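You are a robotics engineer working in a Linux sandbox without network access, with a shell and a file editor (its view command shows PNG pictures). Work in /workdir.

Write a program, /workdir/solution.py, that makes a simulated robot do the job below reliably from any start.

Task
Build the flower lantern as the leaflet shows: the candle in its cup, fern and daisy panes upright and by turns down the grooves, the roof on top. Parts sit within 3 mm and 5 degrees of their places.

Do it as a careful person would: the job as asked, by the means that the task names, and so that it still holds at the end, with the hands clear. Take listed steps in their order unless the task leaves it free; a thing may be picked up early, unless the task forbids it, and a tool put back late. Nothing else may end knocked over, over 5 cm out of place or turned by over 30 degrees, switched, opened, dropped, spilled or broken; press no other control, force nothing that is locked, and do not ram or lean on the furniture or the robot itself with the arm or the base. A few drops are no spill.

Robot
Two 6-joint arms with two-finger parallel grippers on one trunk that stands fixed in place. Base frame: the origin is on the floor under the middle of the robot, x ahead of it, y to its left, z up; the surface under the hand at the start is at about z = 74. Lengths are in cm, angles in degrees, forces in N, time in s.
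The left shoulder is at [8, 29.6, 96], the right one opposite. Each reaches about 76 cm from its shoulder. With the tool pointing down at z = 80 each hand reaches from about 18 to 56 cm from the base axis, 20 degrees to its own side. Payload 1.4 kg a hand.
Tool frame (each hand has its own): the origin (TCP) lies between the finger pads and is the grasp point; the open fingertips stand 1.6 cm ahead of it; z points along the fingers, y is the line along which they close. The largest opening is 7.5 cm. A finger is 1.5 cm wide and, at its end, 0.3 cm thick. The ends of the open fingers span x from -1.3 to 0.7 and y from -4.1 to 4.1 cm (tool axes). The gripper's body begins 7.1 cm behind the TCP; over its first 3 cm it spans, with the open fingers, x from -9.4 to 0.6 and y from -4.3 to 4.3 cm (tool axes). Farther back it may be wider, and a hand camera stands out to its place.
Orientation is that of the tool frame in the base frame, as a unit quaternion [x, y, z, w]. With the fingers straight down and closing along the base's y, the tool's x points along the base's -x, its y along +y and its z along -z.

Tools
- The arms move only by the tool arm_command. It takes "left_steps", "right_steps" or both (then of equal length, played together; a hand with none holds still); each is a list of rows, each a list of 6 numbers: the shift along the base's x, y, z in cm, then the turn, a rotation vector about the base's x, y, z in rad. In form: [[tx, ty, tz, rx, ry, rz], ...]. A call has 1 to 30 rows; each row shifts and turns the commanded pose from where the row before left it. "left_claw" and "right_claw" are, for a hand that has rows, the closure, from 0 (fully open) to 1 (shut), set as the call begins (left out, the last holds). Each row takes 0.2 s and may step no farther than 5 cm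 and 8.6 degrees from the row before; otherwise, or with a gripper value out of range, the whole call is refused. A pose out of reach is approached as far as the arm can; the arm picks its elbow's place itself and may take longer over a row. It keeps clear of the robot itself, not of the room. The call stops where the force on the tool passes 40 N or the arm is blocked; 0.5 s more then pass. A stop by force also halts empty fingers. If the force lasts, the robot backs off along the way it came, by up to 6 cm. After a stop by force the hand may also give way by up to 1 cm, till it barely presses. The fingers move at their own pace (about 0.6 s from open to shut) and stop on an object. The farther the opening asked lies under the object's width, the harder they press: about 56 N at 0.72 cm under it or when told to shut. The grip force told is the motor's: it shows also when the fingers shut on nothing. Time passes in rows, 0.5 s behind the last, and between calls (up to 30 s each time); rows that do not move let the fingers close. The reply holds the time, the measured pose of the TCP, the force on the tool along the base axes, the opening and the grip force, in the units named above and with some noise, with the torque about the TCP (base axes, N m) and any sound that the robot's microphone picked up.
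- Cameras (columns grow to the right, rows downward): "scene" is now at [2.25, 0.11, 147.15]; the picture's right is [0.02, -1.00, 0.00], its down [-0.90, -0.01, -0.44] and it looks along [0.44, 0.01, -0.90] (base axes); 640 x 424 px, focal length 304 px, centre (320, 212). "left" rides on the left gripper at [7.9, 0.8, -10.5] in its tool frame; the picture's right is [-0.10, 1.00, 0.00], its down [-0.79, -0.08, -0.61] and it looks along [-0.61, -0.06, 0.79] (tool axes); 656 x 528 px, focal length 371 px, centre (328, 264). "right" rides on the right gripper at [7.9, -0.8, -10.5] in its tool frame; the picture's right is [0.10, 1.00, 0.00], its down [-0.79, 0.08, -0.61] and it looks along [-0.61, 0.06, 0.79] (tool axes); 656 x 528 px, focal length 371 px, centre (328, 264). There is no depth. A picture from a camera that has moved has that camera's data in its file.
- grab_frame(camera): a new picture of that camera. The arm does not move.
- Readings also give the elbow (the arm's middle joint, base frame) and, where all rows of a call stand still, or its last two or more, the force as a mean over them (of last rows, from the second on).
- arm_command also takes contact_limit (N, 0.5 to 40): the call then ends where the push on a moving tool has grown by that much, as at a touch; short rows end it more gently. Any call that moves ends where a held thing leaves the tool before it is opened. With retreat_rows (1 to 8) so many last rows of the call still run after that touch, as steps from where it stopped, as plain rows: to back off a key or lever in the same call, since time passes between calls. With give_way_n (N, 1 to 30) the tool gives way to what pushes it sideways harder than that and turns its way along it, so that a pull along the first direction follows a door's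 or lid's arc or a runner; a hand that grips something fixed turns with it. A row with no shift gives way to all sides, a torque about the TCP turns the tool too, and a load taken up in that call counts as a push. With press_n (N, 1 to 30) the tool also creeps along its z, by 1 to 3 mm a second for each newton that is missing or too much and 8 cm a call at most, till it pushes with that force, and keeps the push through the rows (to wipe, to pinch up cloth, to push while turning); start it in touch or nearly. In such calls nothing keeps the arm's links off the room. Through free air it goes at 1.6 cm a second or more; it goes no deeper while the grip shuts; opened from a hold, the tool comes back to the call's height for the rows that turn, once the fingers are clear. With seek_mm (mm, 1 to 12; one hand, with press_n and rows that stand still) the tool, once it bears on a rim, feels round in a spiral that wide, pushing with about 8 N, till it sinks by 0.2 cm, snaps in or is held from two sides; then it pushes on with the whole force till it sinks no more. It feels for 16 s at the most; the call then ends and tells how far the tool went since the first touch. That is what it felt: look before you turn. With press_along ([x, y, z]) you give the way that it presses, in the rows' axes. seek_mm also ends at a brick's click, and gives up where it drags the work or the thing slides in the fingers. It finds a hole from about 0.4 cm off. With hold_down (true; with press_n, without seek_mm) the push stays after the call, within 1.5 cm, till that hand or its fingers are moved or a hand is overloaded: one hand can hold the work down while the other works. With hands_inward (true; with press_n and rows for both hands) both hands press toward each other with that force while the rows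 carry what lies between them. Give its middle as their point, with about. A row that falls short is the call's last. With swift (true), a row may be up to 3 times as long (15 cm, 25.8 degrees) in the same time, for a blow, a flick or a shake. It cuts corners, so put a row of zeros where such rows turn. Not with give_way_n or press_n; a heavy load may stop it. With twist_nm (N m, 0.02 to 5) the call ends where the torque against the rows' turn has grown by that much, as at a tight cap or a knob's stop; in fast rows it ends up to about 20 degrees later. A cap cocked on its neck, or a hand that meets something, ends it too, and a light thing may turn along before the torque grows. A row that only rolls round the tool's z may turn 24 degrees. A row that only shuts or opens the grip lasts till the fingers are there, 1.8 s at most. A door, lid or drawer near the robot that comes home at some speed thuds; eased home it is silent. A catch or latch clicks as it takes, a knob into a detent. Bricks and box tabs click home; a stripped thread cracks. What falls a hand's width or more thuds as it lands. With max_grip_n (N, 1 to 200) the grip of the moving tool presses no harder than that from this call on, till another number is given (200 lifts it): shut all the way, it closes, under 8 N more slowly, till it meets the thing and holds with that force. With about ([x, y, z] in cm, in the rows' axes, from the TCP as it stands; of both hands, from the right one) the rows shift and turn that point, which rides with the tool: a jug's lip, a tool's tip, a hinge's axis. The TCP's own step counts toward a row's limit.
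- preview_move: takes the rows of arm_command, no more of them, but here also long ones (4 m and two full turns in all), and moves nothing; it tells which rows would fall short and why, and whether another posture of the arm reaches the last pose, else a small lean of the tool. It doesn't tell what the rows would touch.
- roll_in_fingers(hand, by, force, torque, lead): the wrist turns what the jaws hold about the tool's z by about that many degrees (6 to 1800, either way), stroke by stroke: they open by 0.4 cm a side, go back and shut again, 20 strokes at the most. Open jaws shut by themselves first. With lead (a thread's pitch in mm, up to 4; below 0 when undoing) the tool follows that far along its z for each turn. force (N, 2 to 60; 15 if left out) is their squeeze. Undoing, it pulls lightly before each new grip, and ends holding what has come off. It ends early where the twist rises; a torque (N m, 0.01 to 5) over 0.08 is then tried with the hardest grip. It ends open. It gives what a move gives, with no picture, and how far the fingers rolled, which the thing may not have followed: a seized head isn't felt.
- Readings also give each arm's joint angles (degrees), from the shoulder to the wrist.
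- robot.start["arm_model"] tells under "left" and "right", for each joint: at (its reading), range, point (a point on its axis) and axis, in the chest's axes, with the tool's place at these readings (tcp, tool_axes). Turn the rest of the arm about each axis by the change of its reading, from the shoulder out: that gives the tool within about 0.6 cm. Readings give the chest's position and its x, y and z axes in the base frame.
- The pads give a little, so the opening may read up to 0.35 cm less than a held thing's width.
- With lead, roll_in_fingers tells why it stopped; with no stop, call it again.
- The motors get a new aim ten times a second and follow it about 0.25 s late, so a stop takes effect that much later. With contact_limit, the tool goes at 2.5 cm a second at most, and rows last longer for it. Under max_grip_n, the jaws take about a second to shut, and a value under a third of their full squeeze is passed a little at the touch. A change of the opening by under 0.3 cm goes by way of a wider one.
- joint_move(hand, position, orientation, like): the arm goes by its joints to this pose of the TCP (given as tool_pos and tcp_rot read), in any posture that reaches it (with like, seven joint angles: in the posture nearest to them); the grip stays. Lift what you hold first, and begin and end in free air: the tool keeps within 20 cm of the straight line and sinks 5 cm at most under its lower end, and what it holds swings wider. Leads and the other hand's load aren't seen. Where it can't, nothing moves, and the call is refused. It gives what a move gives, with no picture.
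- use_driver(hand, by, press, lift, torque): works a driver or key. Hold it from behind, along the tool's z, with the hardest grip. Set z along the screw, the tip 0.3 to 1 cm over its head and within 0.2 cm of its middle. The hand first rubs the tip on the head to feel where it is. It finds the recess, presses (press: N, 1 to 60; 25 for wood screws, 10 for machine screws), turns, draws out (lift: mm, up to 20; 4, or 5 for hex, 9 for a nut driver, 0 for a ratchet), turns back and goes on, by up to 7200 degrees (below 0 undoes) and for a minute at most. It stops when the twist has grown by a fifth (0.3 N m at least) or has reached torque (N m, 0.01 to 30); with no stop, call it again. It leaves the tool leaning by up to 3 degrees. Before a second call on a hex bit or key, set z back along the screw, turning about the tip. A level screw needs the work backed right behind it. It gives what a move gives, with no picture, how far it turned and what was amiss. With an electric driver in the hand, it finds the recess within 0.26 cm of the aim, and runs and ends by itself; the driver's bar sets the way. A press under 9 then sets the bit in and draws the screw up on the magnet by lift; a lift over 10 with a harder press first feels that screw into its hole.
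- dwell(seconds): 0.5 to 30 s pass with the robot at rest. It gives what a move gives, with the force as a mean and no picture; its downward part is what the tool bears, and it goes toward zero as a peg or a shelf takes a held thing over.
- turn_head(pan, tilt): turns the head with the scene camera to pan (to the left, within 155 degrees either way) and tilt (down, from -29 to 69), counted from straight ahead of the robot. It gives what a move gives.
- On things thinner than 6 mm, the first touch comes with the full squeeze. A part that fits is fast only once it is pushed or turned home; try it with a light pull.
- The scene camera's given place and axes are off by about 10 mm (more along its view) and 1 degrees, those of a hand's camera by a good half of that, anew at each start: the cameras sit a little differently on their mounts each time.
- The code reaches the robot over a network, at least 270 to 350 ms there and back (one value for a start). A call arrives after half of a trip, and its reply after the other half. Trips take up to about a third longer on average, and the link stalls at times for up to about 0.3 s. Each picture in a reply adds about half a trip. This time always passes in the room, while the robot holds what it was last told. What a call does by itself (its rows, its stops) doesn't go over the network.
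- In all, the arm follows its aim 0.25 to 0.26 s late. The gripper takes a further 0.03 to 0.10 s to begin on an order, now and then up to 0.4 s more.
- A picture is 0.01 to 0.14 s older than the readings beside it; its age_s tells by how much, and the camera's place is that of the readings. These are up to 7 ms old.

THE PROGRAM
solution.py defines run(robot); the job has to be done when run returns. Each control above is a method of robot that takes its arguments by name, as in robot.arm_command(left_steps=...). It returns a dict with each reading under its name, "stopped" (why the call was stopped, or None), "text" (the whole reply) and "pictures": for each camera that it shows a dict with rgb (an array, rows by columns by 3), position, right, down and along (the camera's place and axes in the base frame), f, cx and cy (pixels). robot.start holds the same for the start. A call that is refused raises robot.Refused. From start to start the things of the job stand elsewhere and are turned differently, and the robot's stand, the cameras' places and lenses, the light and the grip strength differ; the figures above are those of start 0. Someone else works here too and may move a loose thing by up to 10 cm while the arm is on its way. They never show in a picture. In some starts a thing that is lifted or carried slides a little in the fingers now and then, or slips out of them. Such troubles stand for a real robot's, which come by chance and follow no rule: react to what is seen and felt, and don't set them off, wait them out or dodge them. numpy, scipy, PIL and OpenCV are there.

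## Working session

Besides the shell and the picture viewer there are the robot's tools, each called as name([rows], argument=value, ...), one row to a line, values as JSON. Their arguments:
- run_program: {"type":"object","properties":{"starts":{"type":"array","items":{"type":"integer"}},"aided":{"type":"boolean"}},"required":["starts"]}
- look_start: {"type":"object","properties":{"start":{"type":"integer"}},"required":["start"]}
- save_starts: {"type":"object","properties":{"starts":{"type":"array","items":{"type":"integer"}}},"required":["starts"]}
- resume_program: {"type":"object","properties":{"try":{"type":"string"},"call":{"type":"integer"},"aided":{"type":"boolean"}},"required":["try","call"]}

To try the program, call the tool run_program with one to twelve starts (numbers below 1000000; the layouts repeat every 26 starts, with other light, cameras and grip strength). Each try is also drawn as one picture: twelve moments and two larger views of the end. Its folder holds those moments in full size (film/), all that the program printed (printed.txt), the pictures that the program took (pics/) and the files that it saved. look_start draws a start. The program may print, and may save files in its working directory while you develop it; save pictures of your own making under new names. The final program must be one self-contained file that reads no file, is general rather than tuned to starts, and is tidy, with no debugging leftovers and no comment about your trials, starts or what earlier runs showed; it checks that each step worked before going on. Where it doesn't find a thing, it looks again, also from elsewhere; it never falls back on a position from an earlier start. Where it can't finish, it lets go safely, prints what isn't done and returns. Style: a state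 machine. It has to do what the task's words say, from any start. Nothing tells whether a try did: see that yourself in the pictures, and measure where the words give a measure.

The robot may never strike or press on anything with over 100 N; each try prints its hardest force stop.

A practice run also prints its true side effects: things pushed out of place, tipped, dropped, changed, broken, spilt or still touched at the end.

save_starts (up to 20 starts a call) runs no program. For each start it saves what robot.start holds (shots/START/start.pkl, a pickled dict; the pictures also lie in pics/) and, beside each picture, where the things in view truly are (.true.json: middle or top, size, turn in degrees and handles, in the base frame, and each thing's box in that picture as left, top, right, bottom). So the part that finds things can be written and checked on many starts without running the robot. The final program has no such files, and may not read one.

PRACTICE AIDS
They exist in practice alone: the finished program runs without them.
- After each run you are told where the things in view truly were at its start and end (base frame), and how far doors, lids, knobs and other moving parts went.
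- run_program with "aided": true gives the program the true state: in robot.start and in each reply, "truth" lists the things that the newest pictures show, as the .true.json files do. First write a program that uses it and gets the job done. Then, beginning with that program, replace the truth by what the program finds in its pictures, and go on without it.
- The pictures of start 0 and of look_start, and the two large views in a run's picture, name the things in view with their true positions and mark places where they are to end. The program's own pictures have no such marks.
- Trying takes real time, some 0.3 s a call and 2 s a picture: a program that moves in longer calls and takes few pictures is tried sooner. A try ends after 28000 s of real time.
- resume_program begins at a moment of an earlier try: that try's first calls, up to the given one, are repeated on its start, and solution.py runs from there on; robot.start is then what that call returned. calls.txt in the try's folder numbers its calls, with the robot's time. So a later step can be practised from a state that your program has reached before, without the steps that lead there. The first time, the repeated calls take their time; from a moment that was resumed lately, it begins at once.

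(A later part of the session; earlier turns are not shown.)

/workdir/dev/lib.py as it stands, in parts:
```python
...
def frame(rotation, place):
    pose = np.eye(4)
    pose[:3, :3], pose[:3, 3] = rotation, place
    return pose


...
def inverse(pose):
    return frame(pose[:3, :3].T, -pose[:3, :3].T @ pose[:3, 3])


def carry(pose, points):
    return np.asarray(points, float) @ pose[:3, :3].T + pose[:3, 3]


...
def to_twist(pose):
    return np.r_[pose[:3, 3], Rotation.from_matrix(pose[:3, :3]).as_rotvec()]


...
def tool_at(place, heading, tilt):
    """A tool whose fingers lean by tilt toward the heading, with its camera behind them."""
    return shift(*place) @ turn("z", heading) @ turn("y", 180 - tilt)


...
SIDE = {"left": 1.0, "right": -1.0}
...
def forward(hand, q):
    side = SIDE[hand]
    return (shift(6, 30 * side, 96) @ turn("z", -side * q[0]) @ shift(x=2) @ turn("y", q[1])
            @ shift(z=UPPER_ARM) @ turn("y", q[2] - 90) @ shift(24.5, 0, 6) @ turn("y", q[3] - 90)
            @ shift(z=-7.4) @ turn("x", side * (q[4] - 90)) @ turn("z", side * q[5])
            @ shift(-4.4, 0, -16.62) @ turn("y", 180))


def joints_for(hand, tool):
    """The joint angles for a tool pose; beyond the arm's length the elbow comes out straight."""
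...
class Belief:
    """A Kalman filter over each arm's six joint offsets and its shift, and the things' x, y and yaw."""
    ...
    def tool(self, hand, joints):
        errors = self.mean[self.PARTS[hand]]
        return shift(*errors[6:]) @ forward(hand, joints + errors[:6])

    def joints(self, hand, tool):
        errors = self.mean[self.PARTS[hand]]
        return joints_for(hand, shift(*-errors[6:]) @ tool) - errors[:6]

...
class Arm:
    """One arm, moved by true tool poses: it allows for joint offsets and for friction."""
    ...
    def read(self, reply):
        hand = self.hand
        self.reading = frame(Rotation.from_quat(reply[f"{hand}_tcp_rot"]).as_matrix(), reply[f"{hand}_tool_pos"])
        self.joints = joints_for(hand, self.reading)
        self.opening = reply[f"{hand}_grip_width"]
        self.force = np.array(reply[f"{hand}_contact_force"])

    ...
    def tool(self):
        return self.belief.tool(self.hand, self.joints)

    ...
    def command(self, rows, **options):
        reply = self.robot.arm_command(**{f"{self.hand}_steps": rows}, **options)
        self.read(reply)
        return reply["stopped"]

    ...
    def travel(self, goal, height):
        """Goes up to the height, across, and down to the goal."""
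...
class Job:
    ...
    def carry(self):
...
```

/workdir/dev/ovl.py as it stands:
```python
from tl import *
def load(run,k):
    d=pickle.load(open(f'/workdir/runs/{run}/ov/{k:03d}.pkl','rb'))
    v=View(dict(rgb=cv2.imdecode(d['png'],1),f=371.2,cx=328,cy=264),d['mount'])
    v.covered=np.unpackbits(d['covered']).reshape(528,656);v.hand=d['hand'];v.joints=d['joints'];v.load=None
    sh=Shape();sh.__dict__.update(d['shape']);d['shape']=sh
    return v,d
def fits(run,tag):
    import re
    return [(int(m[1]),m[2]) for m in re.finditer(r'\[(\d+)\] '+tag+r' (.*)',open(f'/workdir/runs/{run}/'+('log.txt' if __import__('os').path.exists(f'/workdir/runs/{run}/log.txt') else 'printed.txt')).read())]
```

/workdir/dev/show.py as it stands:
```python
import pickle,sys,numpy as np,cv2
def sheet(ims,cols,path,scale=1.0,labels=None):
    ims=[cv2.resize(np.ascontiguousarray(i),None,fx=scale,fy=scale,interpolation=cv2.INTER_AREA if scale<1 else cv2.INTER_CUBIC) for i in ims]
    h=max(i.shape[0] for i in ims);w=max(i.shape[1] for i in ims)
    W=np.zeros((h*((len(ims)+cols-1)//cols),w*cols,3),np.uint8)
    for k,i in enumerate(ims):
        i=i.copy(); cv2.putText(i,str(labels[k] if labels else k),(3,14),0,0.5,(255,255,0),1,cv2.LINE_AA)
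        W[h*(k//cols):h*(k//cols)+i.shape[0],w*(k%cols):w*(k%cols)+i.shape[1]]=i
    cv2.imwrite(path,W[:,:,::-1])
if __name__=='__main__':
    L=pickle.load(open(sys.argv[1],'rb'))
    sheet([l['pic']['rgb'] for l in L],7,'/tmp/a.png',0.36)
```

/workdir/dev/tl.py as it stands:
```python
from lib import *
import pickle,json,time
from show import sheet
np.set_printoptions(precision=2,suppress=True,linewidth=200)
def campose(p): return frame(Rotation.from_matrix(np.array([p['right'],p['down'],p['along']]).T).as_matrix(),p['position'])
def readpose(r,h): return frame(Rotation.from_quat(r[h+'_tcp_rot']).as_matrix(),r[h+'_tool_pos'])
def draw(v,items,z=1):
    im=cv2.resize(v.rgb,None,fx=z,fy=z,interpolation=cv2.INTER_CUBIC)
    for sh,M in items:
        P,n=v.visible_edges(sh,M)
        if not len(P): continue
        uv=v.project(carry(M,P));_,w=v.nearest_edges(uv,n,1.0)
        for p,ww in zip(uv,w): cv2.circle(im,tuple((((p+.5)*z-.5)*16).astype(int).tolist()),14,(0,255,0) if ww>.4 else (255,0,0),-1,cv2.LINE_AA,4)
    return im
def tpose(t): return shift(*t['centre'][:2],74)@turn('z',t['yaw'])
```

View /tmp/a.png

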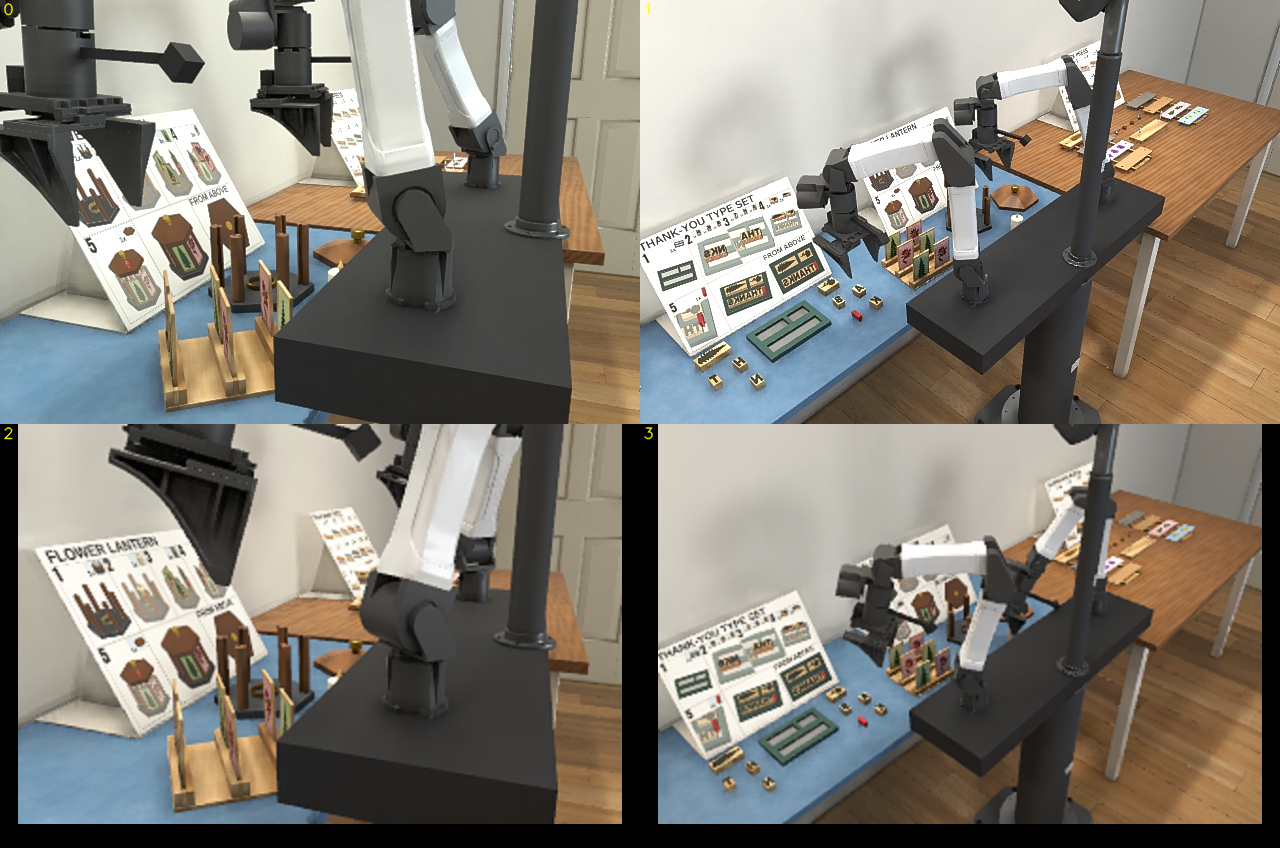

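```bash
cd /workdir/dev; python3 - <<'E'
from ovl import *
def ray(s,u,w):
    p=pickle.load(open(f'../shots/{s}/start.pkl','rb'))['pictures']['scene'];C=campose(p)
    r=C[:3,:3]@[(u-p['cx'])/p['f'],(w-p['cy'])/p['f'],1];return C[:3,3],r/np.linalg.norm(r)
def tri(*R):
    A=sum(np.eye(3)-np.outer(r,r) for o,r in R);b=sum((np.eye(3)-np.outer(r,r))@o for o,r in R);return np.linalg.solve(A,b)
print(tri(ray(11,276,337),ray(12,267,305)),tri(ray(11,572,388),ray(12,341,357)),tri(ray(11,276,373),ray(12,267,320)))
for z in(84,85,86,87):
    print(z,[(o+r*(z-o[2])/r[2]).round(1) for o,r in(ray(11,276,337),ray(12,267,305),ray(11,415,303),ray(12,334,297))])
st=pickle.load(open('../shots/11/start.pkl','rb'));o,r=ray(11,181,62);c=campose(st['pictures']['left'])[:3,3];T=readpose(st,'left')
d=(c-o)@r;print(carry(inverse(T),o+r*d),d/st['pictures']['scene']['f']*44)
E
```

```text
[16.11 44.19 88.05] [-7.66 45.68 88.9 ] [15.19 45.58 85.23]
84 [array([18.9, 37.3, 84. ]), array([20.4, 40.9, 84. ]), array([ 7.6, 23.3, 84. ]), array([10.1, 27.6, 84. ])]
85 [array([17.9, 39.2, 85. ]), array([19.6, 41.7, 85. ]), array([ 7.1, 25.8, 85. ]), array([ 9.4, 28.5, 85. ])]
86 [array([17. , 41.1, 86. ]), array([18.7, 42.4, 86. ]), array([ 6.7, 28.2, 86. ]), array([ 8.6, 29.3, 86. ])]
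87 [array([16.1, 43. , 87. ]), array([17.9, 43.1, 87. ]), array([ 6.2, 30.7, 87. ]), array([ 7.9, 30.2, 87. ])]
[  8.53   0.42 -13.04] 3.7552831074427275
```

```bash
cd /workdir/dev; python3 - <<'E'
from ovl import *
ims=[]
for s in range(0,24):
    p=pickle.load(open(f'../shots/{s}/start.pkl','rb'))['pictures']['scene'];C=inverse(campose(p));im=p['rgb'].copy()
    def pr(P):
        q=carry(C,P);return (p['f']*q[:,:2]/np.maximum(q[:,2:],1)+[p['cx'],p['cy']]).astype(np.int32)
    cv2.polylines(im,[pr(np.linspace([16.5,-45,87.3],[16.5,45,87.3],30)),pr(np.linspace([16.5,45,87.3],[-8,45,87.3],9)),pr(np.linspace([16.5,-45,87.3],[-8,-45,87.3],9))],False,(255,0,0),2);ims.append(im)
sheet(ims,6,'/tmp/a.png',.4)
E
```

```text
(no output)
```

View /tmp/a.png

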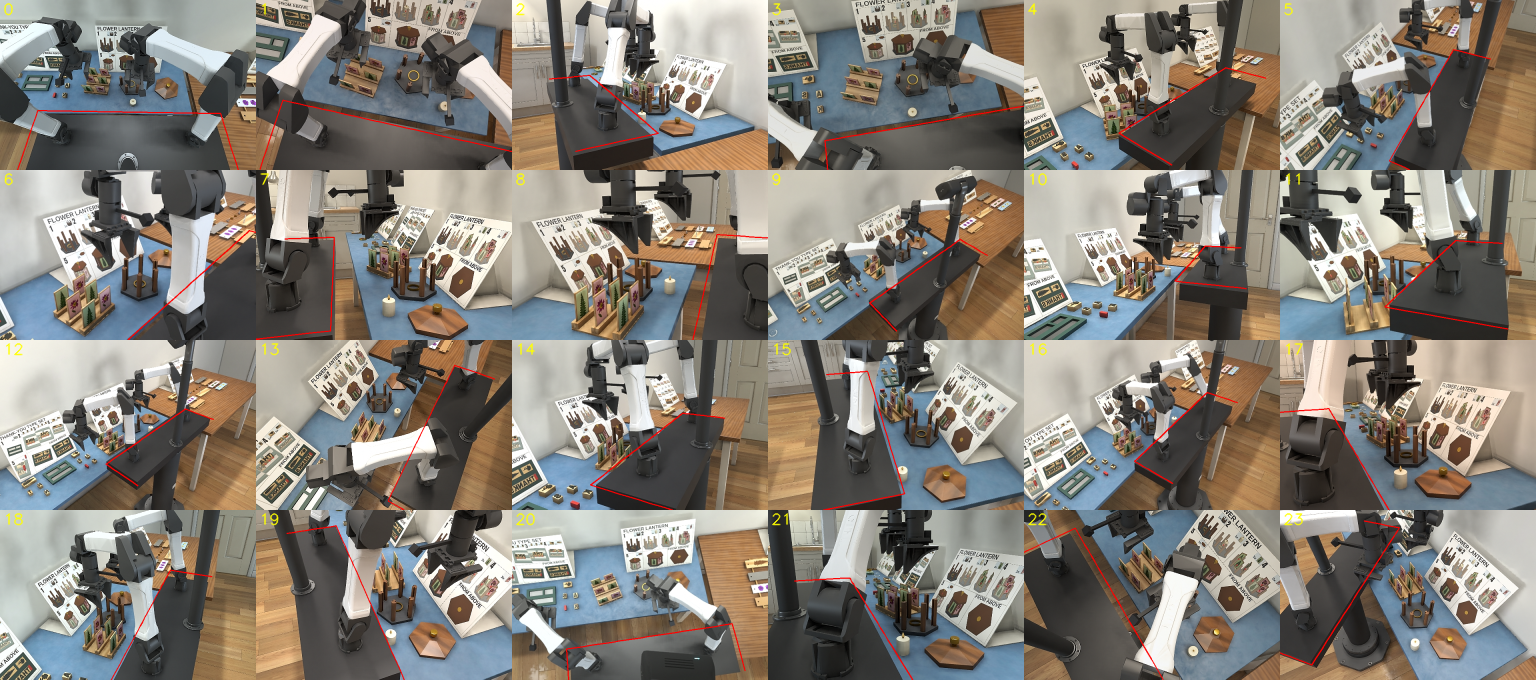

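```bash
cd /workdir; for s in 1 2; do echo "== $s"; tail -32 runs/011_start$s/log.txt | cut -c1-100 | grep -v "^offsets" | tail -$((s==1?27:17)); done; for s in 4 6; do echo "== $s"; tail -8 runs/011_start$s/log.txt | cut -c1-100| head -5; done; for s in 4 9; do grep -B7 "grip missed" runs/011_start$s/log.txt | cut -c1-90 | head -9; done
```

```text
== 1
  [35] check_load l  s0.82 t0.00 n125 2.8 -0.1 0.6 -0.1 -1.5 0.1
  [36] track l base s0.82 t0.92 n375 1.6 -0.6 -0.1 -0.3 -0.6 -0.3
ENTER call 55 t136 real988
    TRUE fern pane [44.2, 1.5, 90.8] y109.0 t1
    TRUE fern pane [44.2, 1.6, 90.5] y109.0 t1
  [37] check_load l  s0.79 t0.00 n125 0.1 0.1 -0.0 0.0 -0.0 0.2
  [38] track l base s0.80 t0.89 n447 1.2 -0.0 -0.4 -0.2 -0.5 -0.0
   off enter 0.6 -1.4 100.9 -0.3 0.2 0.1 F [ 4. -2.  1.] w 0.31
    TRUE fern pane [44.2, 1.6, 90.3] y109.0 t1
  [39] check_load l  s0.83 t0.00 n126 -2.1 0.0 0.6 0.0 1.0 -0.1
  [40] track l base s0.81 t0.90 n445 1.9 1.1 -0.8 -0.2 -0.4 0.2
   off enter -2.0 -0.2 100.2 -0.1 1.4 -0.0 F [ 2. -1. -0.] w 0.31
    TRUE fern pane [44.4, 1.7, 90.4] y109.0 t0
  [41] check_load l  s0.82 t0.00 n126 -0.8 0.1 0.3 0.0 0.1 0.0
  [42] track l base s0.78 t0.90 n443 1.3 0.4 -0.5 -0.2 -0.3 0.1
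   off enter -2.3 2.0 100.9 -0.2 0.5 0.2 F [ 3. -2.  1.] w 0.31
    TRUE fern pane [44.3, 1.6, 89.4] y109.0 t1
   off enter 0.4 -1.9 91.1 -0.1 -0.2 -0.1 F [-2.  2. -0.] w 0.31
LOWER call 64 t163 real1042
  [43] check_load l  s0.82 t0.00 n105 -1.3 0.0 0.4 0.0 0.2 -0.2
  [44] track l base s0.82 t0.91 n450 -0.6 -2.3 -0.4 -0.2 -0.2 -0.2
    TRUE fern pane [44.3, 1.6, 86.9] y110.0 t1
   off lower -2.4 -0.4 66.2 0.1 0.2 0.3 F [-2.  2. -1.] w 0.31
    TRUE fern pane [44.3, 1.6, 84.6] y109.0 t1
   off lower -2.0 -0.4 42.6 0.6 -0.1 0.2 F [0. 1. 1.] w 0.31
GIVE_UP call 67 t170 real1058
Not done: jams
== 2
  [104] track l base s0.79 t0.82 n452 1.0 1.3 0.3 -0.0 -0.2 0.1
   off enter -2.4 -1.0 99.7 -0.1 0.7 0.1 F [ 2. -1.  1.] w 0.31
  [105] check_load l  s0.76 t0.00 n121 -1.8 0.0 0.9 0.0 0.5 -0.1
  [106] track l base s0.79 t0.81 n451 0.6 1.8 0.2 0.1 -0.2 0.2
   off enter -2.9 -0.5 101.3 0.1 0.8 -0.1 F [ 1. -1. -1.] w 0.31
    TRUE daisy pane [41.4, 8.0, 91.0] y-36.0 t1
  [107] check_load l  s0.78 t0.00 n122 -2.8 0.1 1.2 0.1 1.0 -0.1
  [108] track l base s0.81 t0.81 n435 0.5 0.9 0.0 0.0 -0.1 0.2
   off enter -3.8 -0.5 103.2 0.0 1.1 -0.2 F [-1. -0. -0.] w 0.31
    TRUE daisy pane [41.7, 7.9, 90.2] y-36.0 t3
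   off enter 0.2 0.2 95.5 -0.0 -0.5 -0.2 F [ 3. -2.  2.] w 0.31
LOWER call 195 t568 real1799
  [109] check_load l  s0.78 t0.00 n103 4.4 -0.1 -1.9 -0.0 -1.5 0.2
  [110] track l base s0.80 t0.80 n424 0.3 0.7 -0.1 -0.0 -0.1 0.1
   off lower 4.6 0.5 91.7 0.2 -2.1 0.1 F [-0.  0. 11.] w 0.31
GIVE_UP call 197 t574 real1812
Not done: jams
== 4
CARRY call 169 t482 real1615
    TRUE fern pane [45.0, 15.0, 93.9] y-142.0 t2
  [90] check_load l  s0.75 t0.00 n117 0.1 -0.1 -1.8 0.1 0.1 -0.0
  [91] track l base s0.83 t0.31 n34 -1.8 -1.2 -0.1 -0.1 0.1 -0.1
  [92] track l base s0.84 t0.31 n34 -2.3 -0.7 -0.1 -0.0 -0.0 -0.8
== 6
CARRY call 240 t710 real2078
    TRUE lantern roof [26.3, 12.1, 90.0] y-52.0 t1
  [133] check_load r  s0.78 t0.92 n107 -0.1 0.0 0.2 -0.1 0.1 -0.1
  [134] track r base s0.54 t0.83 n58 1.3 5.0 4.3 0.1 -0.5 0.5
  [135] track r base s0.54 t0.80 n59 3.2 4.8 3.5 -0.2 -0.4 1.0
CHOOSE call 32 t87 real152
PLAN candle right pocket None groove None tilt 23 margin 6.0
APPROACH call 32 t87 real157
  [29] track r candle s0.80 t0.98 n57 -2.8 5.3 1.6 0.1 0.1 0.1
  [30] track r candle s0.78 t0.97 n57 -2.2 1.4 1.5 0.1 0.1 0.1
GRASP call 38 t102 real180
  [31] track r candle s0.74 t0.89 n57 -1.0 0.1 1.0 0.1 -0.1 0.1
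the grip missed; trying again
--
CHOOSE call 149 t391 real1482
PLAN rack right pocket 1 groove 4 tilt 20 margin 6.0
APPROACH call 149 t391 real1483
  [88] track r rack s0.87 t0.88 n217 -3.9 -2.6 5.2 0.0 0.7 0.2
  [89] track r rack s0.83 t0.88 n286 -3.1 -0.4 3.1 0.0 0.8 0.0
GRASP call 155 t417 real1519
  [90] track r rack s0.79 t0.89 n309 0.6 1.3 0.6 -0.2 0.5 -0.3
the grip missed; trying again
CHOOSE call 160 t432 real1538
```

```bash
cd /workdir; grep "^[A-Z]\|missed\|STOP" runs/011_start4/log.txt | cut -c1-70 | grep -v "CHOOSE\|APPROACH\|GRASP" | tr '\n' ';'; echo; cd dev; python3 - <<'E'
from ovl import *
for s,a,b in((4,160,171),(9,153,158)):
    for t in pickle.load(open(f'../runs/011_start{s}/trace.pkl','rb')):
        if a<=t[0]<=b: print(s,t[0],t[2],t[3],joints_for(t[2],frame(Rotation.from_quat(t[4]).as_matrix(),t[3])).round(0),t[5:7])
ims=[cv2.imread(f'../runs/011_start{s}/ov/{k:03d}.jpg')[:,:,::-1] for s,k in((4,91),(9,90),(6,134))]
sheet(ims,3,'/tmp/a.png',.4)
E
```

```text
WAKE call 0 t0 real0;SURVEY call 2 t6 real10;SORT_PANES call 10 t32 real65;PLAN candle right pocket None groove None tilt 23 margin 6.0;the grip missed; trying again;PLAN candle right pocket None groove None tilt 23 margin 6.0;LIFT call 53 t135 real955;CARRY call 54 t139 real961;ENTER call 60 t154 real996;LOWER call 139 t393 real1472;VERIFY call 142 t401 real1483;PLAN rack left pocket 1 groove 5 tilt 10 margin 6.0;the grip missed; trying again;PLAN rack left pocket 1 groove 5 tilt 10 margin 6.0;LIFT call 168 t476 real1606;CARRY call 169 t482 real1615;GIVE_UP call 171 t486 real1628;Not done: base lost;
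4 160 left [38.6, 27.87, 90.13] [  1.  15. 104.  56.  98.  58.] (2.93, [0.5, 0.2, -1.5])
4 162 left [38.44, 27.73, 87.45] [  2.  17. 108.  51.  98.  58.] (2.93, [0.5, 0.8, 0.6])
4 164 left [38.23, 27.42, 84.86] [  2.  19. 112.  45.  98.  59.] (2.93, [-0.2, 0.9, 0.1])
4 165 left [38.37, 27.62, 83.58] [  2.  20. 113.  42.  98.  58.] (2.93, [2.0, -0.5, 0.6])
4 167 left [38.3, 27.66, 83.47] [  2.  20. 114.  42.  98.  58.] (0.31, [0.4, -0.2, 1.6])
4 169 left [38.38, 27.74, 85.23] [  2.  19. 111.  46.  98.  58.] (0.31, [-0.5, 0.7, -1.4])
4 170 left [44.35, 14.37, 97.93] [20. 38. 52. 87. 98. 58.] (0.31, [-3.3, 1.8, -1.3])
9 154 right [33.66, 13.13, 87.17] [ 57.  50.  57.  56.  78. -40.] (3.05, [1.1, 2.8, 0.0])
9 156 right [33.75, 13.16, 85.09] [ 56.  50.  62.  50.  78. -40.] (3.05, [1.2, 1.6, 0.8])
9 157 right [33.8, 13.25, 84.69] [ 56.  50.  62.  49.  78. -39.] (3.05, [-0.4, 0.8, 0.1])
```

View /tmp/a.png

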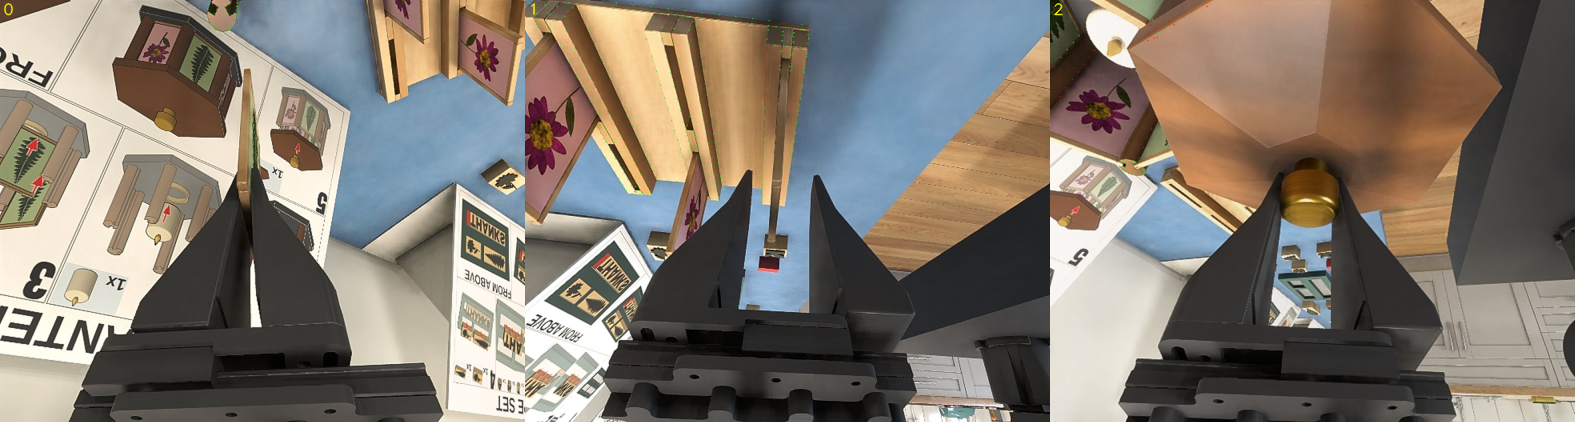

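```bash
cd /workdir/dev; python3 - <<'E'
from ovl import *
for t in pickle.load(open(f'../runs/011_start4/trace.pkl','rb')):
    if t[0] in(57,59,61,62,63,65,67,68) or 138<=t[0]<=158: print(t[0],t[2],t[3],joints_for(t[2],frame(Rotation.from_quat(t[4]).as_matrix(),t[3])).round(0),t[5:7])
E
grep -A14 "^ENTER call 60" ../runs/011_start4/log.txt | cut -c1-90; grep offsets ../runs/011_start4/log.txt
```

```text
57 right [36.24, 8.95, 89.51] [52. 37. 77. 41. 86. -8.] (3.61, [1.0, -0.1, 1.1])
59 right [35.99, 8.87, 84.27] [52. 39. 85. 30. 86. -7.] (3.61, [0.1, 0.3, 1.0])
61 right [35.93, 9.0, 82.21] [52. 42. 85. 28. 86. -7.] (3.61, [-0.6, -0.6, 0.0])
62 right [36.07, 8.82, 81.69] [52. 42. 86. 26. 86. -7.] (3.61, [0.0, 0.0, -0.7])
63 right [35.87, 9.12, 81.76] [52. 42. 86. 26. 86. -7.] (3.61, [-2.1, -1.9, -0.7])
65 right [35.95, 9.29, 81.46] [52. 42. 86. 25. 86. -7.] (3.61, [-0.6, -1.2, 5.8])
67 right [35.71, 9.36, 82.63] [52. 41. 85. 28. 86. -7.] (3.61, [1.1, 2.3, -1.1])
68 right [35.96, 9.2, 82.38] [52. 41. 86. 27. 86. -7.] (3.61, [0.6, -0.5, 0.5])
139 right [35.73, 8.9, 80.92] [52. 42. 87. 24. 86. -7.] (3.61, [0.2, -0.1, 0.4])
140 right [35.87, 8.89, 80.69] [52. 43. 87. 24. 86. -7.] (3.61, [-2.8, -2.0, 0.3])
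141 right [35.92, 8.93, 80.71] [52. 43. 87. 24. 86. -7.] (4.81, [-1.9, -1.6, 0.8])
142 right [36.03, 9.02, 90.69] [52. 36. 74. 44. 86. -8.] (4.81, [-1.3, -1.1, -1.1])
144 left [19.46, 33.82, 106.11] [-14. -38. 111.  82.  97.  20.] (2.93, [-0.1, -0.1, -0.6])
145 right [21.84, -45.71, 103.58] [-45. -16. 105.  73.  86. -15.] (4.81, [-0.9, 1.3, -1.7])
146 left [28.3, 44.91, 91.88] [-45.  13. 107.  64.  75.  14.] (2.93, [-0.8, -2.0, -0.4])
148 left [41.03, 33.54, 86.61] [ -6.  41.  77.  76. 100.  48.] (2.93, [-2.9, 0.5, -0.4])
150 left [37.41, 27.42, 84.05] [  4.  21. 112.  47. 102.  61.] (2.93, [1.3, 0.0, 0.1])
152 left [38.36, 27.97, 86.08] [  2.  17. 112.  46. 100.  59.] (2.93, [0.7, -0.2, -0.6])
154 left [39.06, 27.63, 85.11] [  2.  19. 112.  43.  99.  59.] (2.93, [-0.8, 0.1, 0.7])
155 left [38.43, 27.76, 84.0] [  1.  19. 114.  42.  98.  58.] (2.93, [-0.5, -0.7, 1.0])
157 left [38.41, 27.77, 83.97] [  1.  20. 114.  42.  98.  58.] (2.93, [0.9, -0.7, -0.2])
158 left [38.77, 28.0, 89.12] [  1.  16. 106.  54.  98.  58.] (2.93, [-0.7, 0.7, -1.5])
ENTER call 60 t154 real996
    TRUE battery candle [36.3, 7.7, 80.1] y134.0 t1
    TRUE battery candle [36.3, 7.7, 79.5] y134.0 t0
    TRUE battery candle [36.4, 7.8, 79.7] y134.0 t0
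  [43] check_load r  s0.85 t0.72 n39 0.1 0.0 -0.0 0.0 -0.0 0.0
  [44] track r base s0.75 t0.91 n301 -3.6 0.9 0.3 0.1 0.0 0.1
   off enter 0.1 -0.8 11.2 0.1 -0.1 0.0 F [-2. -2. -1.] w 3.61
    TRUE battery candle [36.5, 8.0, 79.4] y134.0 t0
   off enter 2.2 -0.8 8.1 -0.1 -0.4 -0.0 F [-1. -1.  6.] w 3.61
    TRUE battery candle [36.1, 7.6, 80.0] y134.0 t2
    TRUE battery candle [36.2, 8.1, 80.4] y134.0 t0
    TRUE battery candle [36.3, 8.0, 79.9] y134.0 t0
  [45] check_load r  s0.83 t0.74 n39 0.1 0.0 -0.1 0.0 0.1 -0.0
  [46] track r base s0.76 t0.92 n310 -2.1 0.3 0.2 0.1 -0.0 -0.1
   off enter 2.1 1.0 13.1 -0.2 -0.4 -0.0 F [ 0. -1.  1.] w 3.61
offsets [ 0.4 -0.2 -0.3 -0.9  0.3 -0.4 -0.4 -0.1  0.1 -0.9  0.4  0.3  2.8  0.5 -0.8  0.4  0.1 -0.1] setbacks 2
```

```bash
cd /workdir; cat > solution.py <<'E'
import sys; sys.path.append('/workdir/dev')
from tl import *
def run(robot):
    B=Belief();arms={h:Arm(robot,h,B) for h in SIDE};D=[];rng=np.random.default_rng(1)
    for h in sorted(SIDE,key=lambda h:SIDE[h]*arms[h].tool[1,3]): arms[h].travel(tool_at([30,40*SIDE[h],103],20*SIDE[h],15),100)
    for h,a in arms.items():
        sd=SIDE[h]
        for pos,hd,t in(([28,20,94],-20,5),([36,6,94],-40,15),([40,-3,93],-30,25)):
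            a.travel(tool_at(np.array(pos)*[1,sd,1],hd*sd,t),94);q0=a.aim.copy();rec=[]
            for i in range(45):
                step=rng.choice([.1,.2,.4,.8,1.2],6)*np.sign(rng.normal(size=6)+(q0-a.aim)/1.5);new=a.aim+step
                p0,p1=forward(h,a.aim),forward(h,new);row=np.r_[p1[:3,3]-p0[:3,3],to_twist(p1@inverse(p0))[3:]]/3
                a.command([row.tolist()]*3);a.aim=new;j1=a.joints.copy()
                if i%9==0: a.read(robot.dwell(seconds=2))
                rec.append((new,j1,a.joints.copy()))
            D.append((h,pos,rec))
        a.travel(tool_at([30,40*sd,103],20*sd,15),100)
    pickle.dump(D,open('fr.pkl','wb'))
    a=arms['left'];a.travel(tool_at([22,14,96],0,20),96)
    for rows in([[0,0,-2,0,0,0]]*6,[[0,0,0,0,0,0]]*2,[[0,0,2,0,0,0]]*6):
        r=robot.arm_command(left_steps=rows);print(r['left_tool_pos'],r['stopped'],[l[:330] for l in r['text'].split('\n') if not l.startswith(('left_','right_','chest','clock','head'))])
E
```

```text
(no output)
```

run_program(starts=[4,9,1])

```text
start 4: the program ran to its end; ended at 519 s after 314 calls; force stops 0; side effects: none; picture: runs/012_start4/film.png
truly, at the start (base frame, cm): lantern base middle [36.2, 7.7, 79.6], turned -90.0 degrees; battery candle middle [24.1, -4.3, 77.2], turned 134.0 degrees; fern pane middle [28.4, 35.3, 79.6], turned -123.0 degrees; daisy pane middle [24.2, 28.5, 79.6], turned -123.0 degrees; fern pane middle [29.4, 25.1, 79.6], turned -123.0 degrees; daisy pane middle [33.8, 31.7, 79.6], turned -123.0 degrees; fern pane middle [38.7, 28.5, 79.6], turned -123.0 degrees; daisy pane middle [34.3, 21.8, 79.6], turned -123.0 degrees; lantern roof middle [33.8, -17.7, 76.7], turned -90.0 degrees; pane stand middle [31.5, 28.5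, 75.2], turned -123.0 degrees; letter k block middle [26.0, 51.0, 75.2], turned -85.0 degrees; letter a block middle [33.0, 51.0, 75.2], turned -87.0 degrees; leaflet middle [54.7, 8.0, 87.3], turned -90.0 degrees; locking wedge middle [26.0, 57.5, 75.0], turned -90.0 degrees; letter s block middle [33.5, 57.5, 75.2], turned -95.0 degrees; daisy block middle [40.6, 55.5, 75.2], turned -88.0 degrees
truly, at the end (base frame, cm): lantern base middle [36.2, 7.7, 79.6], turned -90.0 degrees; battery candle middle [24.1, -4.3, 77.2], turned 134.0 degrees; fern pane middle [28.4, 35.3, 79.6], turned -123.0 degrees; daisy pane middle [24.2, 28.5, 79.6], turned -123.0 degrees; fern pane middle [29.4, 25.1, 79.6], turned -123.0 degrees; daisy pane middle [33.8, 31.7, 79.6], turned -123.0 degrees; fern pane middle [38.7, 28.5, 79.6], turned -123.0 degrees; daisy pane middle [34.3, 21.8, 79.6], turned -123.0 degrees; lantern roof middle [33.8, -17.7, 76.7], turned -90.0 degrees; pane stand middle [31.5, 28.5, 75.2], turned -123.0 degrees; leaflet middle [54.7, 8.0, 87.3], turned -90.0 degrees; felt pad middle [30.8, -67.5, 75.4], turned -90.0 degrees; white blotter middle [22.6, -67.5, 75.3], turned -90.0 degrees; top board middle [39.0, -67.5, 75.8], turned -90.0 degrees; corrugated card middle [14.4, -67.5, 75.4], turned -90.0 degrees; letter k block middle [26.0, 51.0, 75.2], turned -85.0 degrees
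[22.28, 13.51, 84.52] None ["left joints allow a turn about the tool's z of: [50.0, -50.0]"]
[22.29, 13.5, 84.51] None ["left joints allow a turn about the tool's z of: [50.0, -50.0]"]
[22.13, 13.73, 95.56] None ["left joints allow a turn about the tool's z of: [180.0, -70.0]"]

start 9: the program ran to its end; ended at 518 s after 314 calls; force stops 0; side effects: none; picture: runs/012_start9/film.png
truly, at the start (base frame, cm): lantern base middle [38.9, -6.7, 79.6], turned -97.0 degrees; battery candle middle [25.5, -19.9, 77.2], turned 119.0 degrees; fern pane middle [33.3, 20.9, 79.6], turned -84.0 degrees; daisy pane middle [34.4, 13.0, 79.6], turned -84.0 degrees; fern pane middle [40.5, 13.6, 79.6], turned -84.0 degrees; daisy pane middle [39.7, 21.6, 79.6], turned -84.0 degrees; fern pane middle [45.6, 22.1, 79.6], turned -84.0 degrees; daisy pane middle [46.4, 14.2, 79.6], turned -84.0 degrees; lantern roof middle [40.5, -27.5, 76.7], turned -90.0 degrees; locking wedge middle [31.0, 42.5, 75.0], turned -90.0 degrees; letter k block middle [31.0, 36.0, 75.2], turned -85.0 degrees; letter s block middle [38.5, 42.5, 75.2], turned -95.0 degrees; letter a block middle [38.0, 36.0, 75.2], turned -87.0 degrees; type chase middle [40.0, 57.0, 74.7], turned -90.0 degrees; daisy block middle [45.6, 40.5, 75.2], turned -88.0 degrees; leaflet middle [59.7, -7.0, 87.3], turned -90.0 degrees
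truly, at the end (base frame, cm): lantern base middle [38.9, -6.7, 79.6], turned -97.0 degrees; battery candle middle [25.5, -19.9, 77.2], turned 119.0 degrees; fern pane middle [33.3, 20.9, 79.6], turned -84.0 degrees; daisy pane middle [34.4, 13.0, 79.6], turned -84.0 degrees; fern pane middle [40.5, 13.6, 79.6], turned -84.0 degrees; daisy pane middle [39.7, 21.6, 79.6], turned -84.0 degrees; fern pane middle [45.6, 22.1, 79.6], turned -84.0 degrees; daisy pane middle [46.4, 14.2, 79.6], turned -84.0 degrees; lantern roof middle [40.5, -27.5, 76.7], turned -90.0 degrees; pane stand middle [40.0, 17.6, 75.2], turned -84.0 degrees; letter k block middle [31.0, 36.0, 75.2], turned -85.0 degrees; letter a block middle [38.0, 36.0, 75.2], turned -87.0 degrees; locking wedge middle [31.0, 42.5, 75.0], turned -90.0 degrees; letter s block middle [38.5, 42.5, 75.2], turned -95.0 degrees; daisy block middle [45.6, 40.5, 75.2], turned -88.0 degrees; leaflet middle [59.7, -7.0, 87.3], turned -90.0 degrees
[22.34, 13.32, 84.56] None ["left joints allow a turn about the tool's z of: [50.0, -50.0]"]
[22.34, 13.33, 84.56] None ["left joints allow a turn about the tool's z of: [50.0, -50.0]"]
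[22.31, 13.67, 95.74] None ["left joints allow a turn about the tool's z of: [180.0, -70.0]"]

start 1: the program ran to its end; ended at 535 s after 314 calls; force stops 0; side effects: none; picture: runs/012_start1/film.png
truly, at the start (base frame, cm): lantern base middle [38.9, -0.2, 79.6], turned 169.0 degrees; battery candle middle [27.9, -14.5, 77.2], turned 106.0 degrees; fern pane middle [28.7, 26.2, 79.6], turned -98.0 degrees; daisy pane middle [27.9, 18.3, 79.6], turned -98.0 degrees; fern pane middle [34.0, 17.4, 79.6], turned -98.0 degrees; daisy pane middle [35.2, 25.3, 79.6], turned -98.0 degrees; fern pane middle [41.0, 24.5, 79.6], turned -98.0 degrees; daisy pane middle [39.9, 16.5, 79.6], turned -98.0 degrees; lantern roof middle [40.7, -21.6, 76.7], turned 95.0 degrees; pane stand middle [34.4, 21.4, 75.2], turned -98.0 degrees; letter k block middle [31.0, 46.0, 75.2], turned -85.0 degrees; letter a block middle [38.0, 46.0, 75.2], turned -87.0 degrees; leaflet middle [59.7, 3.0, 87.3], turned -90.0 degrees; letter s block middle [38.5, 52.5, 75.2], turned -95.0 degrees; daisy block middle [45.6, 50.5, 75.2], turned -88.0 degrees
truly, at the end (base frame, cm): lantern base middle [38.9, -0.2, 79.6], turned 169.0 degrees; battery candle middle [27.9, -14.5, 77.2], turned 106.0 degrees; fern pane middle [28.7, 26.2, 79.6], turned -98.0 degrees; daisy pane middle [27.9, 18.3, 79.6], turned -98.0 degrees; fern pane middle [34.0, 17.4, 79.6], turned -98.0 degrees; daisy pane middle [35.2, 25.3, 79.6], turned -98.0 degrees; fern pane middle [41.0, 24.5, 79.6], turned -98.0 degrees; daisy pane middle [39.9, 16.5, 79.6], turned -98.0 degrees; lantern roof middle [40.7, -21.6, 76.7], turned 95.0 degrees; pane stand middle [34.4, 21.4, 75.2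], turned -98.0 degrees; letter k block middle [31.0, 46.0, 75.2], turned -85.0 degrees; leaflet middle [59.7, 3.0, 87.3], turned -90.0 degrees; letter a block middle [38.0, 46.0, 75.2], turned -87.0 degrees; white blotter middle [27.6, -72.5, 75.3], turned -90.0 degrees; felt pad middle [35.8, -72.5, 75.4], turned -90.0 degrees; top board middle [44.0, -72.5, 75.8], turned -90.0 degrees
[22.7, 13.48, 84.45] None ["left joints allow a turn about the tool's z of: [60.0, -60.0]"]
[22.7, 13.49, 84.45] None ["left joints allow a turn about the tool's z of: [60.0, -60.0]"]
[22.51, 14.02, 95.8] None ["left joints allow a turn about the tool's z of: [180.0, -70.0]"]
```

```bash
cd /workdir/dev; cat > m12.py <<'E'
from tl import *
from scipy.optimize import least_squares
def sim(aim,q0,s,f,w):
    # play operator with creep share w
    out=[]
    for a,q in zip(aim,q0):
        e=a-s-q;out.append(q+(e-np.clip(e,-f,f))+w*np.clip(e,-f,f))
    return np.array(out)
for st in(4,9,1):
    for h,pos,rec in pickle.load(open(f'../runs/012_start{st}/fr.pkl','rb')):
        A,J1,J2=(np.array([r[i] for r in rec]) for i in range(3));line=f'{st} {h[0]} {pos[0]} '
        for j in range(6):
            r=least_squares(lambda p:sim(A[1:,j],J2[:-1,j],*p)-J1[1:,j],[np.mean(A[:,j]-J1[:,j]),.3,.0])
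            line+=f'| {r.x[0]:5.2f} f{r.x[1]:.2f} w{r.x[2]:.1f} e{r.fun.std():.2f}'
        print(line)
h,pos,rec=pickle.load(open(f'../runs/012_start4/fr.pkl','rb'))[5]
A,J1,J2=(np.array([r[i] for r in rec]) for i in range(3))
print(np.abs(J2-J1)[::9].max(0))
for j in(0,1):
  print('d aim',np.diff(A[:,j])[:22]);print('d q  ',(J1[1:,j]-J2[:-1,j])[:22]);print('res  ',(A-J1)[1:23,j])
E
python3 m12.py
```

```text
4 l 28 | -0.02 f0.47 w0.5 e0.08|  0.04 f1.14 w0.4 e0.11| -0.02 f0.55 w0.1 e0.13| -0.16 f0.37 w0.2 e0.11| -0.03 f0.57 w0.3 e0.10|  0.01 f0.78 w0.5 e0.11
4 l 36 | -0.10 f0.62 w0.6 e0.08|  0.21 f0.76 w0.1 e0.09| -0.36 f0.62 w0.2 e0.18|  0.10 f1.02 w0.4 e0.16| -0.23 f0.64 w0.3 e0.12| -0.13 f0.74 w0.4 e0.13
4 l 40 | -0.09 f0.45 w0.4 e0.09|  0.05 f0.76 w0.1 e0.09| -0.20 f1.23 w0.4 e0.19|  0.14 f1.30 w0.5 e0.18| -0.10 f0.55 w0.3 e0.12| -0.06 f0.62 w0.3 e0.09
4 r 28 |  0.02 f0.60 w0.5 e0.10| -0.19 f0.59 w0.2 e0.11| -0.05 f0.57 w0.2 e0.12| -0.02 f0.54 w0.3 e0.13| -0.01 f0.60 w0.4 e0.12|  0.09 f0.89 w0.5 e0.13
4 r 36 |  0.07 f0.54 w0.6 e0.08| -0.17 f0.84 w0.1 e0.12| -0.08 f0.67 w0.2 e0.16| -0.03 f1.09 w0.5 e0.13|  0.09 f0.51 w0.4 e0.13|  0.12 f0.57 w0.4 e0.12
4 r 40 |  0.04 f0.63 w0.5 e0.09| -0.17 f0.91 w0.1 e0.12| -0.17 f0.67 w0.2 e0.21|  0.02 f0.97 w0.5 e0.16|  0.21 f0.66 w0.4 e0.13|  0.05 f0.61 w0.5 e0.12
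9 l 28 | -0.10 f0.42 w0.3 e0.13|  0.11 f0.77 w0.3 e0.14| -0.21 f0.64 w0.1 e0.10| -0.02 f0.71 w0.5 e0.12| -0.04 f0.63 w0.4 e0.11| -0.12 f1.10 w0.6 e0.16
9 l 36 | -0.19 f0.68 w0.5 e0.09|  0.07 f1.00 w0.2 e0.10| -0.34 f0.66 w0.2 e0.14|  0.24 f1.10 w0.6 e0.16| -0.11 f0.55 w0.3 e0.14| -0.35 f0.47 w0.3 e0.11
9 l 40 | -0.11 f0.56 w0.5 e0.09| -0.09 f0.98 w0.1 e0.10| -0.36 f0.94 w0.3 e0.19|  0.28 f1.12 w0.6 e0.20| -0.14 f0.66 w0.4 e0.12| -0.11 f0.68 w0.4 e0.11
9 r 28 | -0.03 f0.72 w0.6 e0.11|  0.03 f0.51 w0.1 e0.14| -0.25 f0.79 w0.3 e0.12|  0.10 f0.63 w0.3 e0.11| -0.16 f0.70 w0.4 e0.10| -0.11 f0.72 w0.3 e0.10
9 r 36 |  0.01 f0.41 w0.4 e0.07|  0.07 f0.85 w0.1 e0.12| -0.62 f0.64 w0.1 e0.15|  0.34 f1.07 w0.5 e0.16| -0.05 f0.41 w0.2 e0.13| -0.09 f0.41 w0.1 e0.09
9 r 40 | -0.01 f0.56 w0.4 e0.08|  0.06 f0.99 w0.2 e0.13| -0.60 f0.69 w0.4 e0.19|  0.31 f0.51 w0.2 e0.19|  0.01 f0.75 w0.4 e0.11| -0.18 f0.86 w0.5 e0.12
1 l 28 |  0.13 f0.41 w0.4 e0.15| -0.20 f0.60 w0.2 e0.13|  0.03 f0.72 w0.2 e0.15| -0.04 f0.47 w0.1 e0.13|  0.07 f0.60 w0.4 e0.14|  0.15 f0.33 w0.2 e0.13
1 l 36 |  0.05 f0.44 w0.5 e0.11| -0.29 f0.91 w0.2 e0.15|  0.25 f0.45 w0.1 e0.18| -0.06 f1.43 w0.4 e0.17| -0.07 f1.18 w0.6 e0.11| -0.01 f0.78 w0.6 e0.13
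1 l 40 |  0.09 f0.47 w0.5 e0.06| -0.35 f0.76 w0.1 e0.14|  0.67 f0.54 w0.3 e0.25| -0.31 f1.15 w0.5 e0.22| -0.01 f0.90 w0.5 e0.12|  0.03 f0.51 w0.4 e0.12
1 r 28 |  0.04 f0.64 w0.5 e0.11| -0.16 f0.57 w0.2 e0.14| -0.15 f0.59 w0.2 e0.14|  0.09 f0.42 w0.3 e0.12|  0.03 f0.73 w0.3 e0.11| -0.13 f0.55 w0.5 e0.13
1 r 36 |  0.03 f0.63 w0.6 e0.09| -0.07 f0.92 w0.1 e0.10| -0.22 f0.32 w-0.1 e0.18|  0.10 f1.01 w0.5 e0.20|  0.05 f0.88 w0.3 e0.11| -0.04 f0.86 w0.5 e0.12
1 r 40 | -0.06 f0.67 w0.6 e0.09|  0.08 f0.89 w0.2 e0.13| -0.52 f0.80 w0.5 e0.20|  0.42 f0.79 w0.5 e0.19|  0.03 f0.60 w0.3 e0.15| -0.16 f0.65 w0.4 e0.11
[0.04 0.08 0.11 0.13 0.05 0.03]
d aim [ 1.2 -0.1 -0.8  1.2 -1.2 -0.8  1.2 -0.8 -0.1 -0.2 -0.2  0.4 -0.1 -0.2 -0.1  0.1 -0.2 -0.1  0.2 -1.2  0.8  1.2]
d q   [ 1.26 -0.01 -0.6   0.75 -0.62 -0.72  0.46 -0.25 -0.14 -0.09 -0.13  0.24 -0.25  0.06 -0.16 -0.06  0.    0.03  0.07 -1.01  0.3   1.19]
res   [ 0.27  0.18 -0.03  0.43 -0.16 -0.23  0.51 -0.05 -0.01 -0.13 -0.19 -0.03  0.12 -0.14 -0.09  0.07 -0.13 -0.26 -0.1  -0.28  0.22  0.23]
d aim [-0.4  0.1  0.2  1.2  0.1 -0.8  0.2  1.2 -0.8 -0.1 -1.2  0.1 -0.4  0.2 -0.4  0.2 -0.8  0.8  0.2 -0.4 -0.2 -0.2]
d q   [-0.08  0.1  -0.06  0.59  0.49 -0.19  0.17  0.24  0.03 -0.13 -0.3  -0.04 -0.02 -0.13 -0.32 -0.01 -0.28 -0.07  0.   -0.02  0.04 -0.08]
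res   [ 0.02  0.02  0.28  0.89  0.5  -0.11 -0.08  0.88  0.05  0.09 -0.81 -0.67 -1.05 -0.72 -0.8  -0.59 -1.1  -0.23 -0.03 -0.41 -0.65 -0.77]
```

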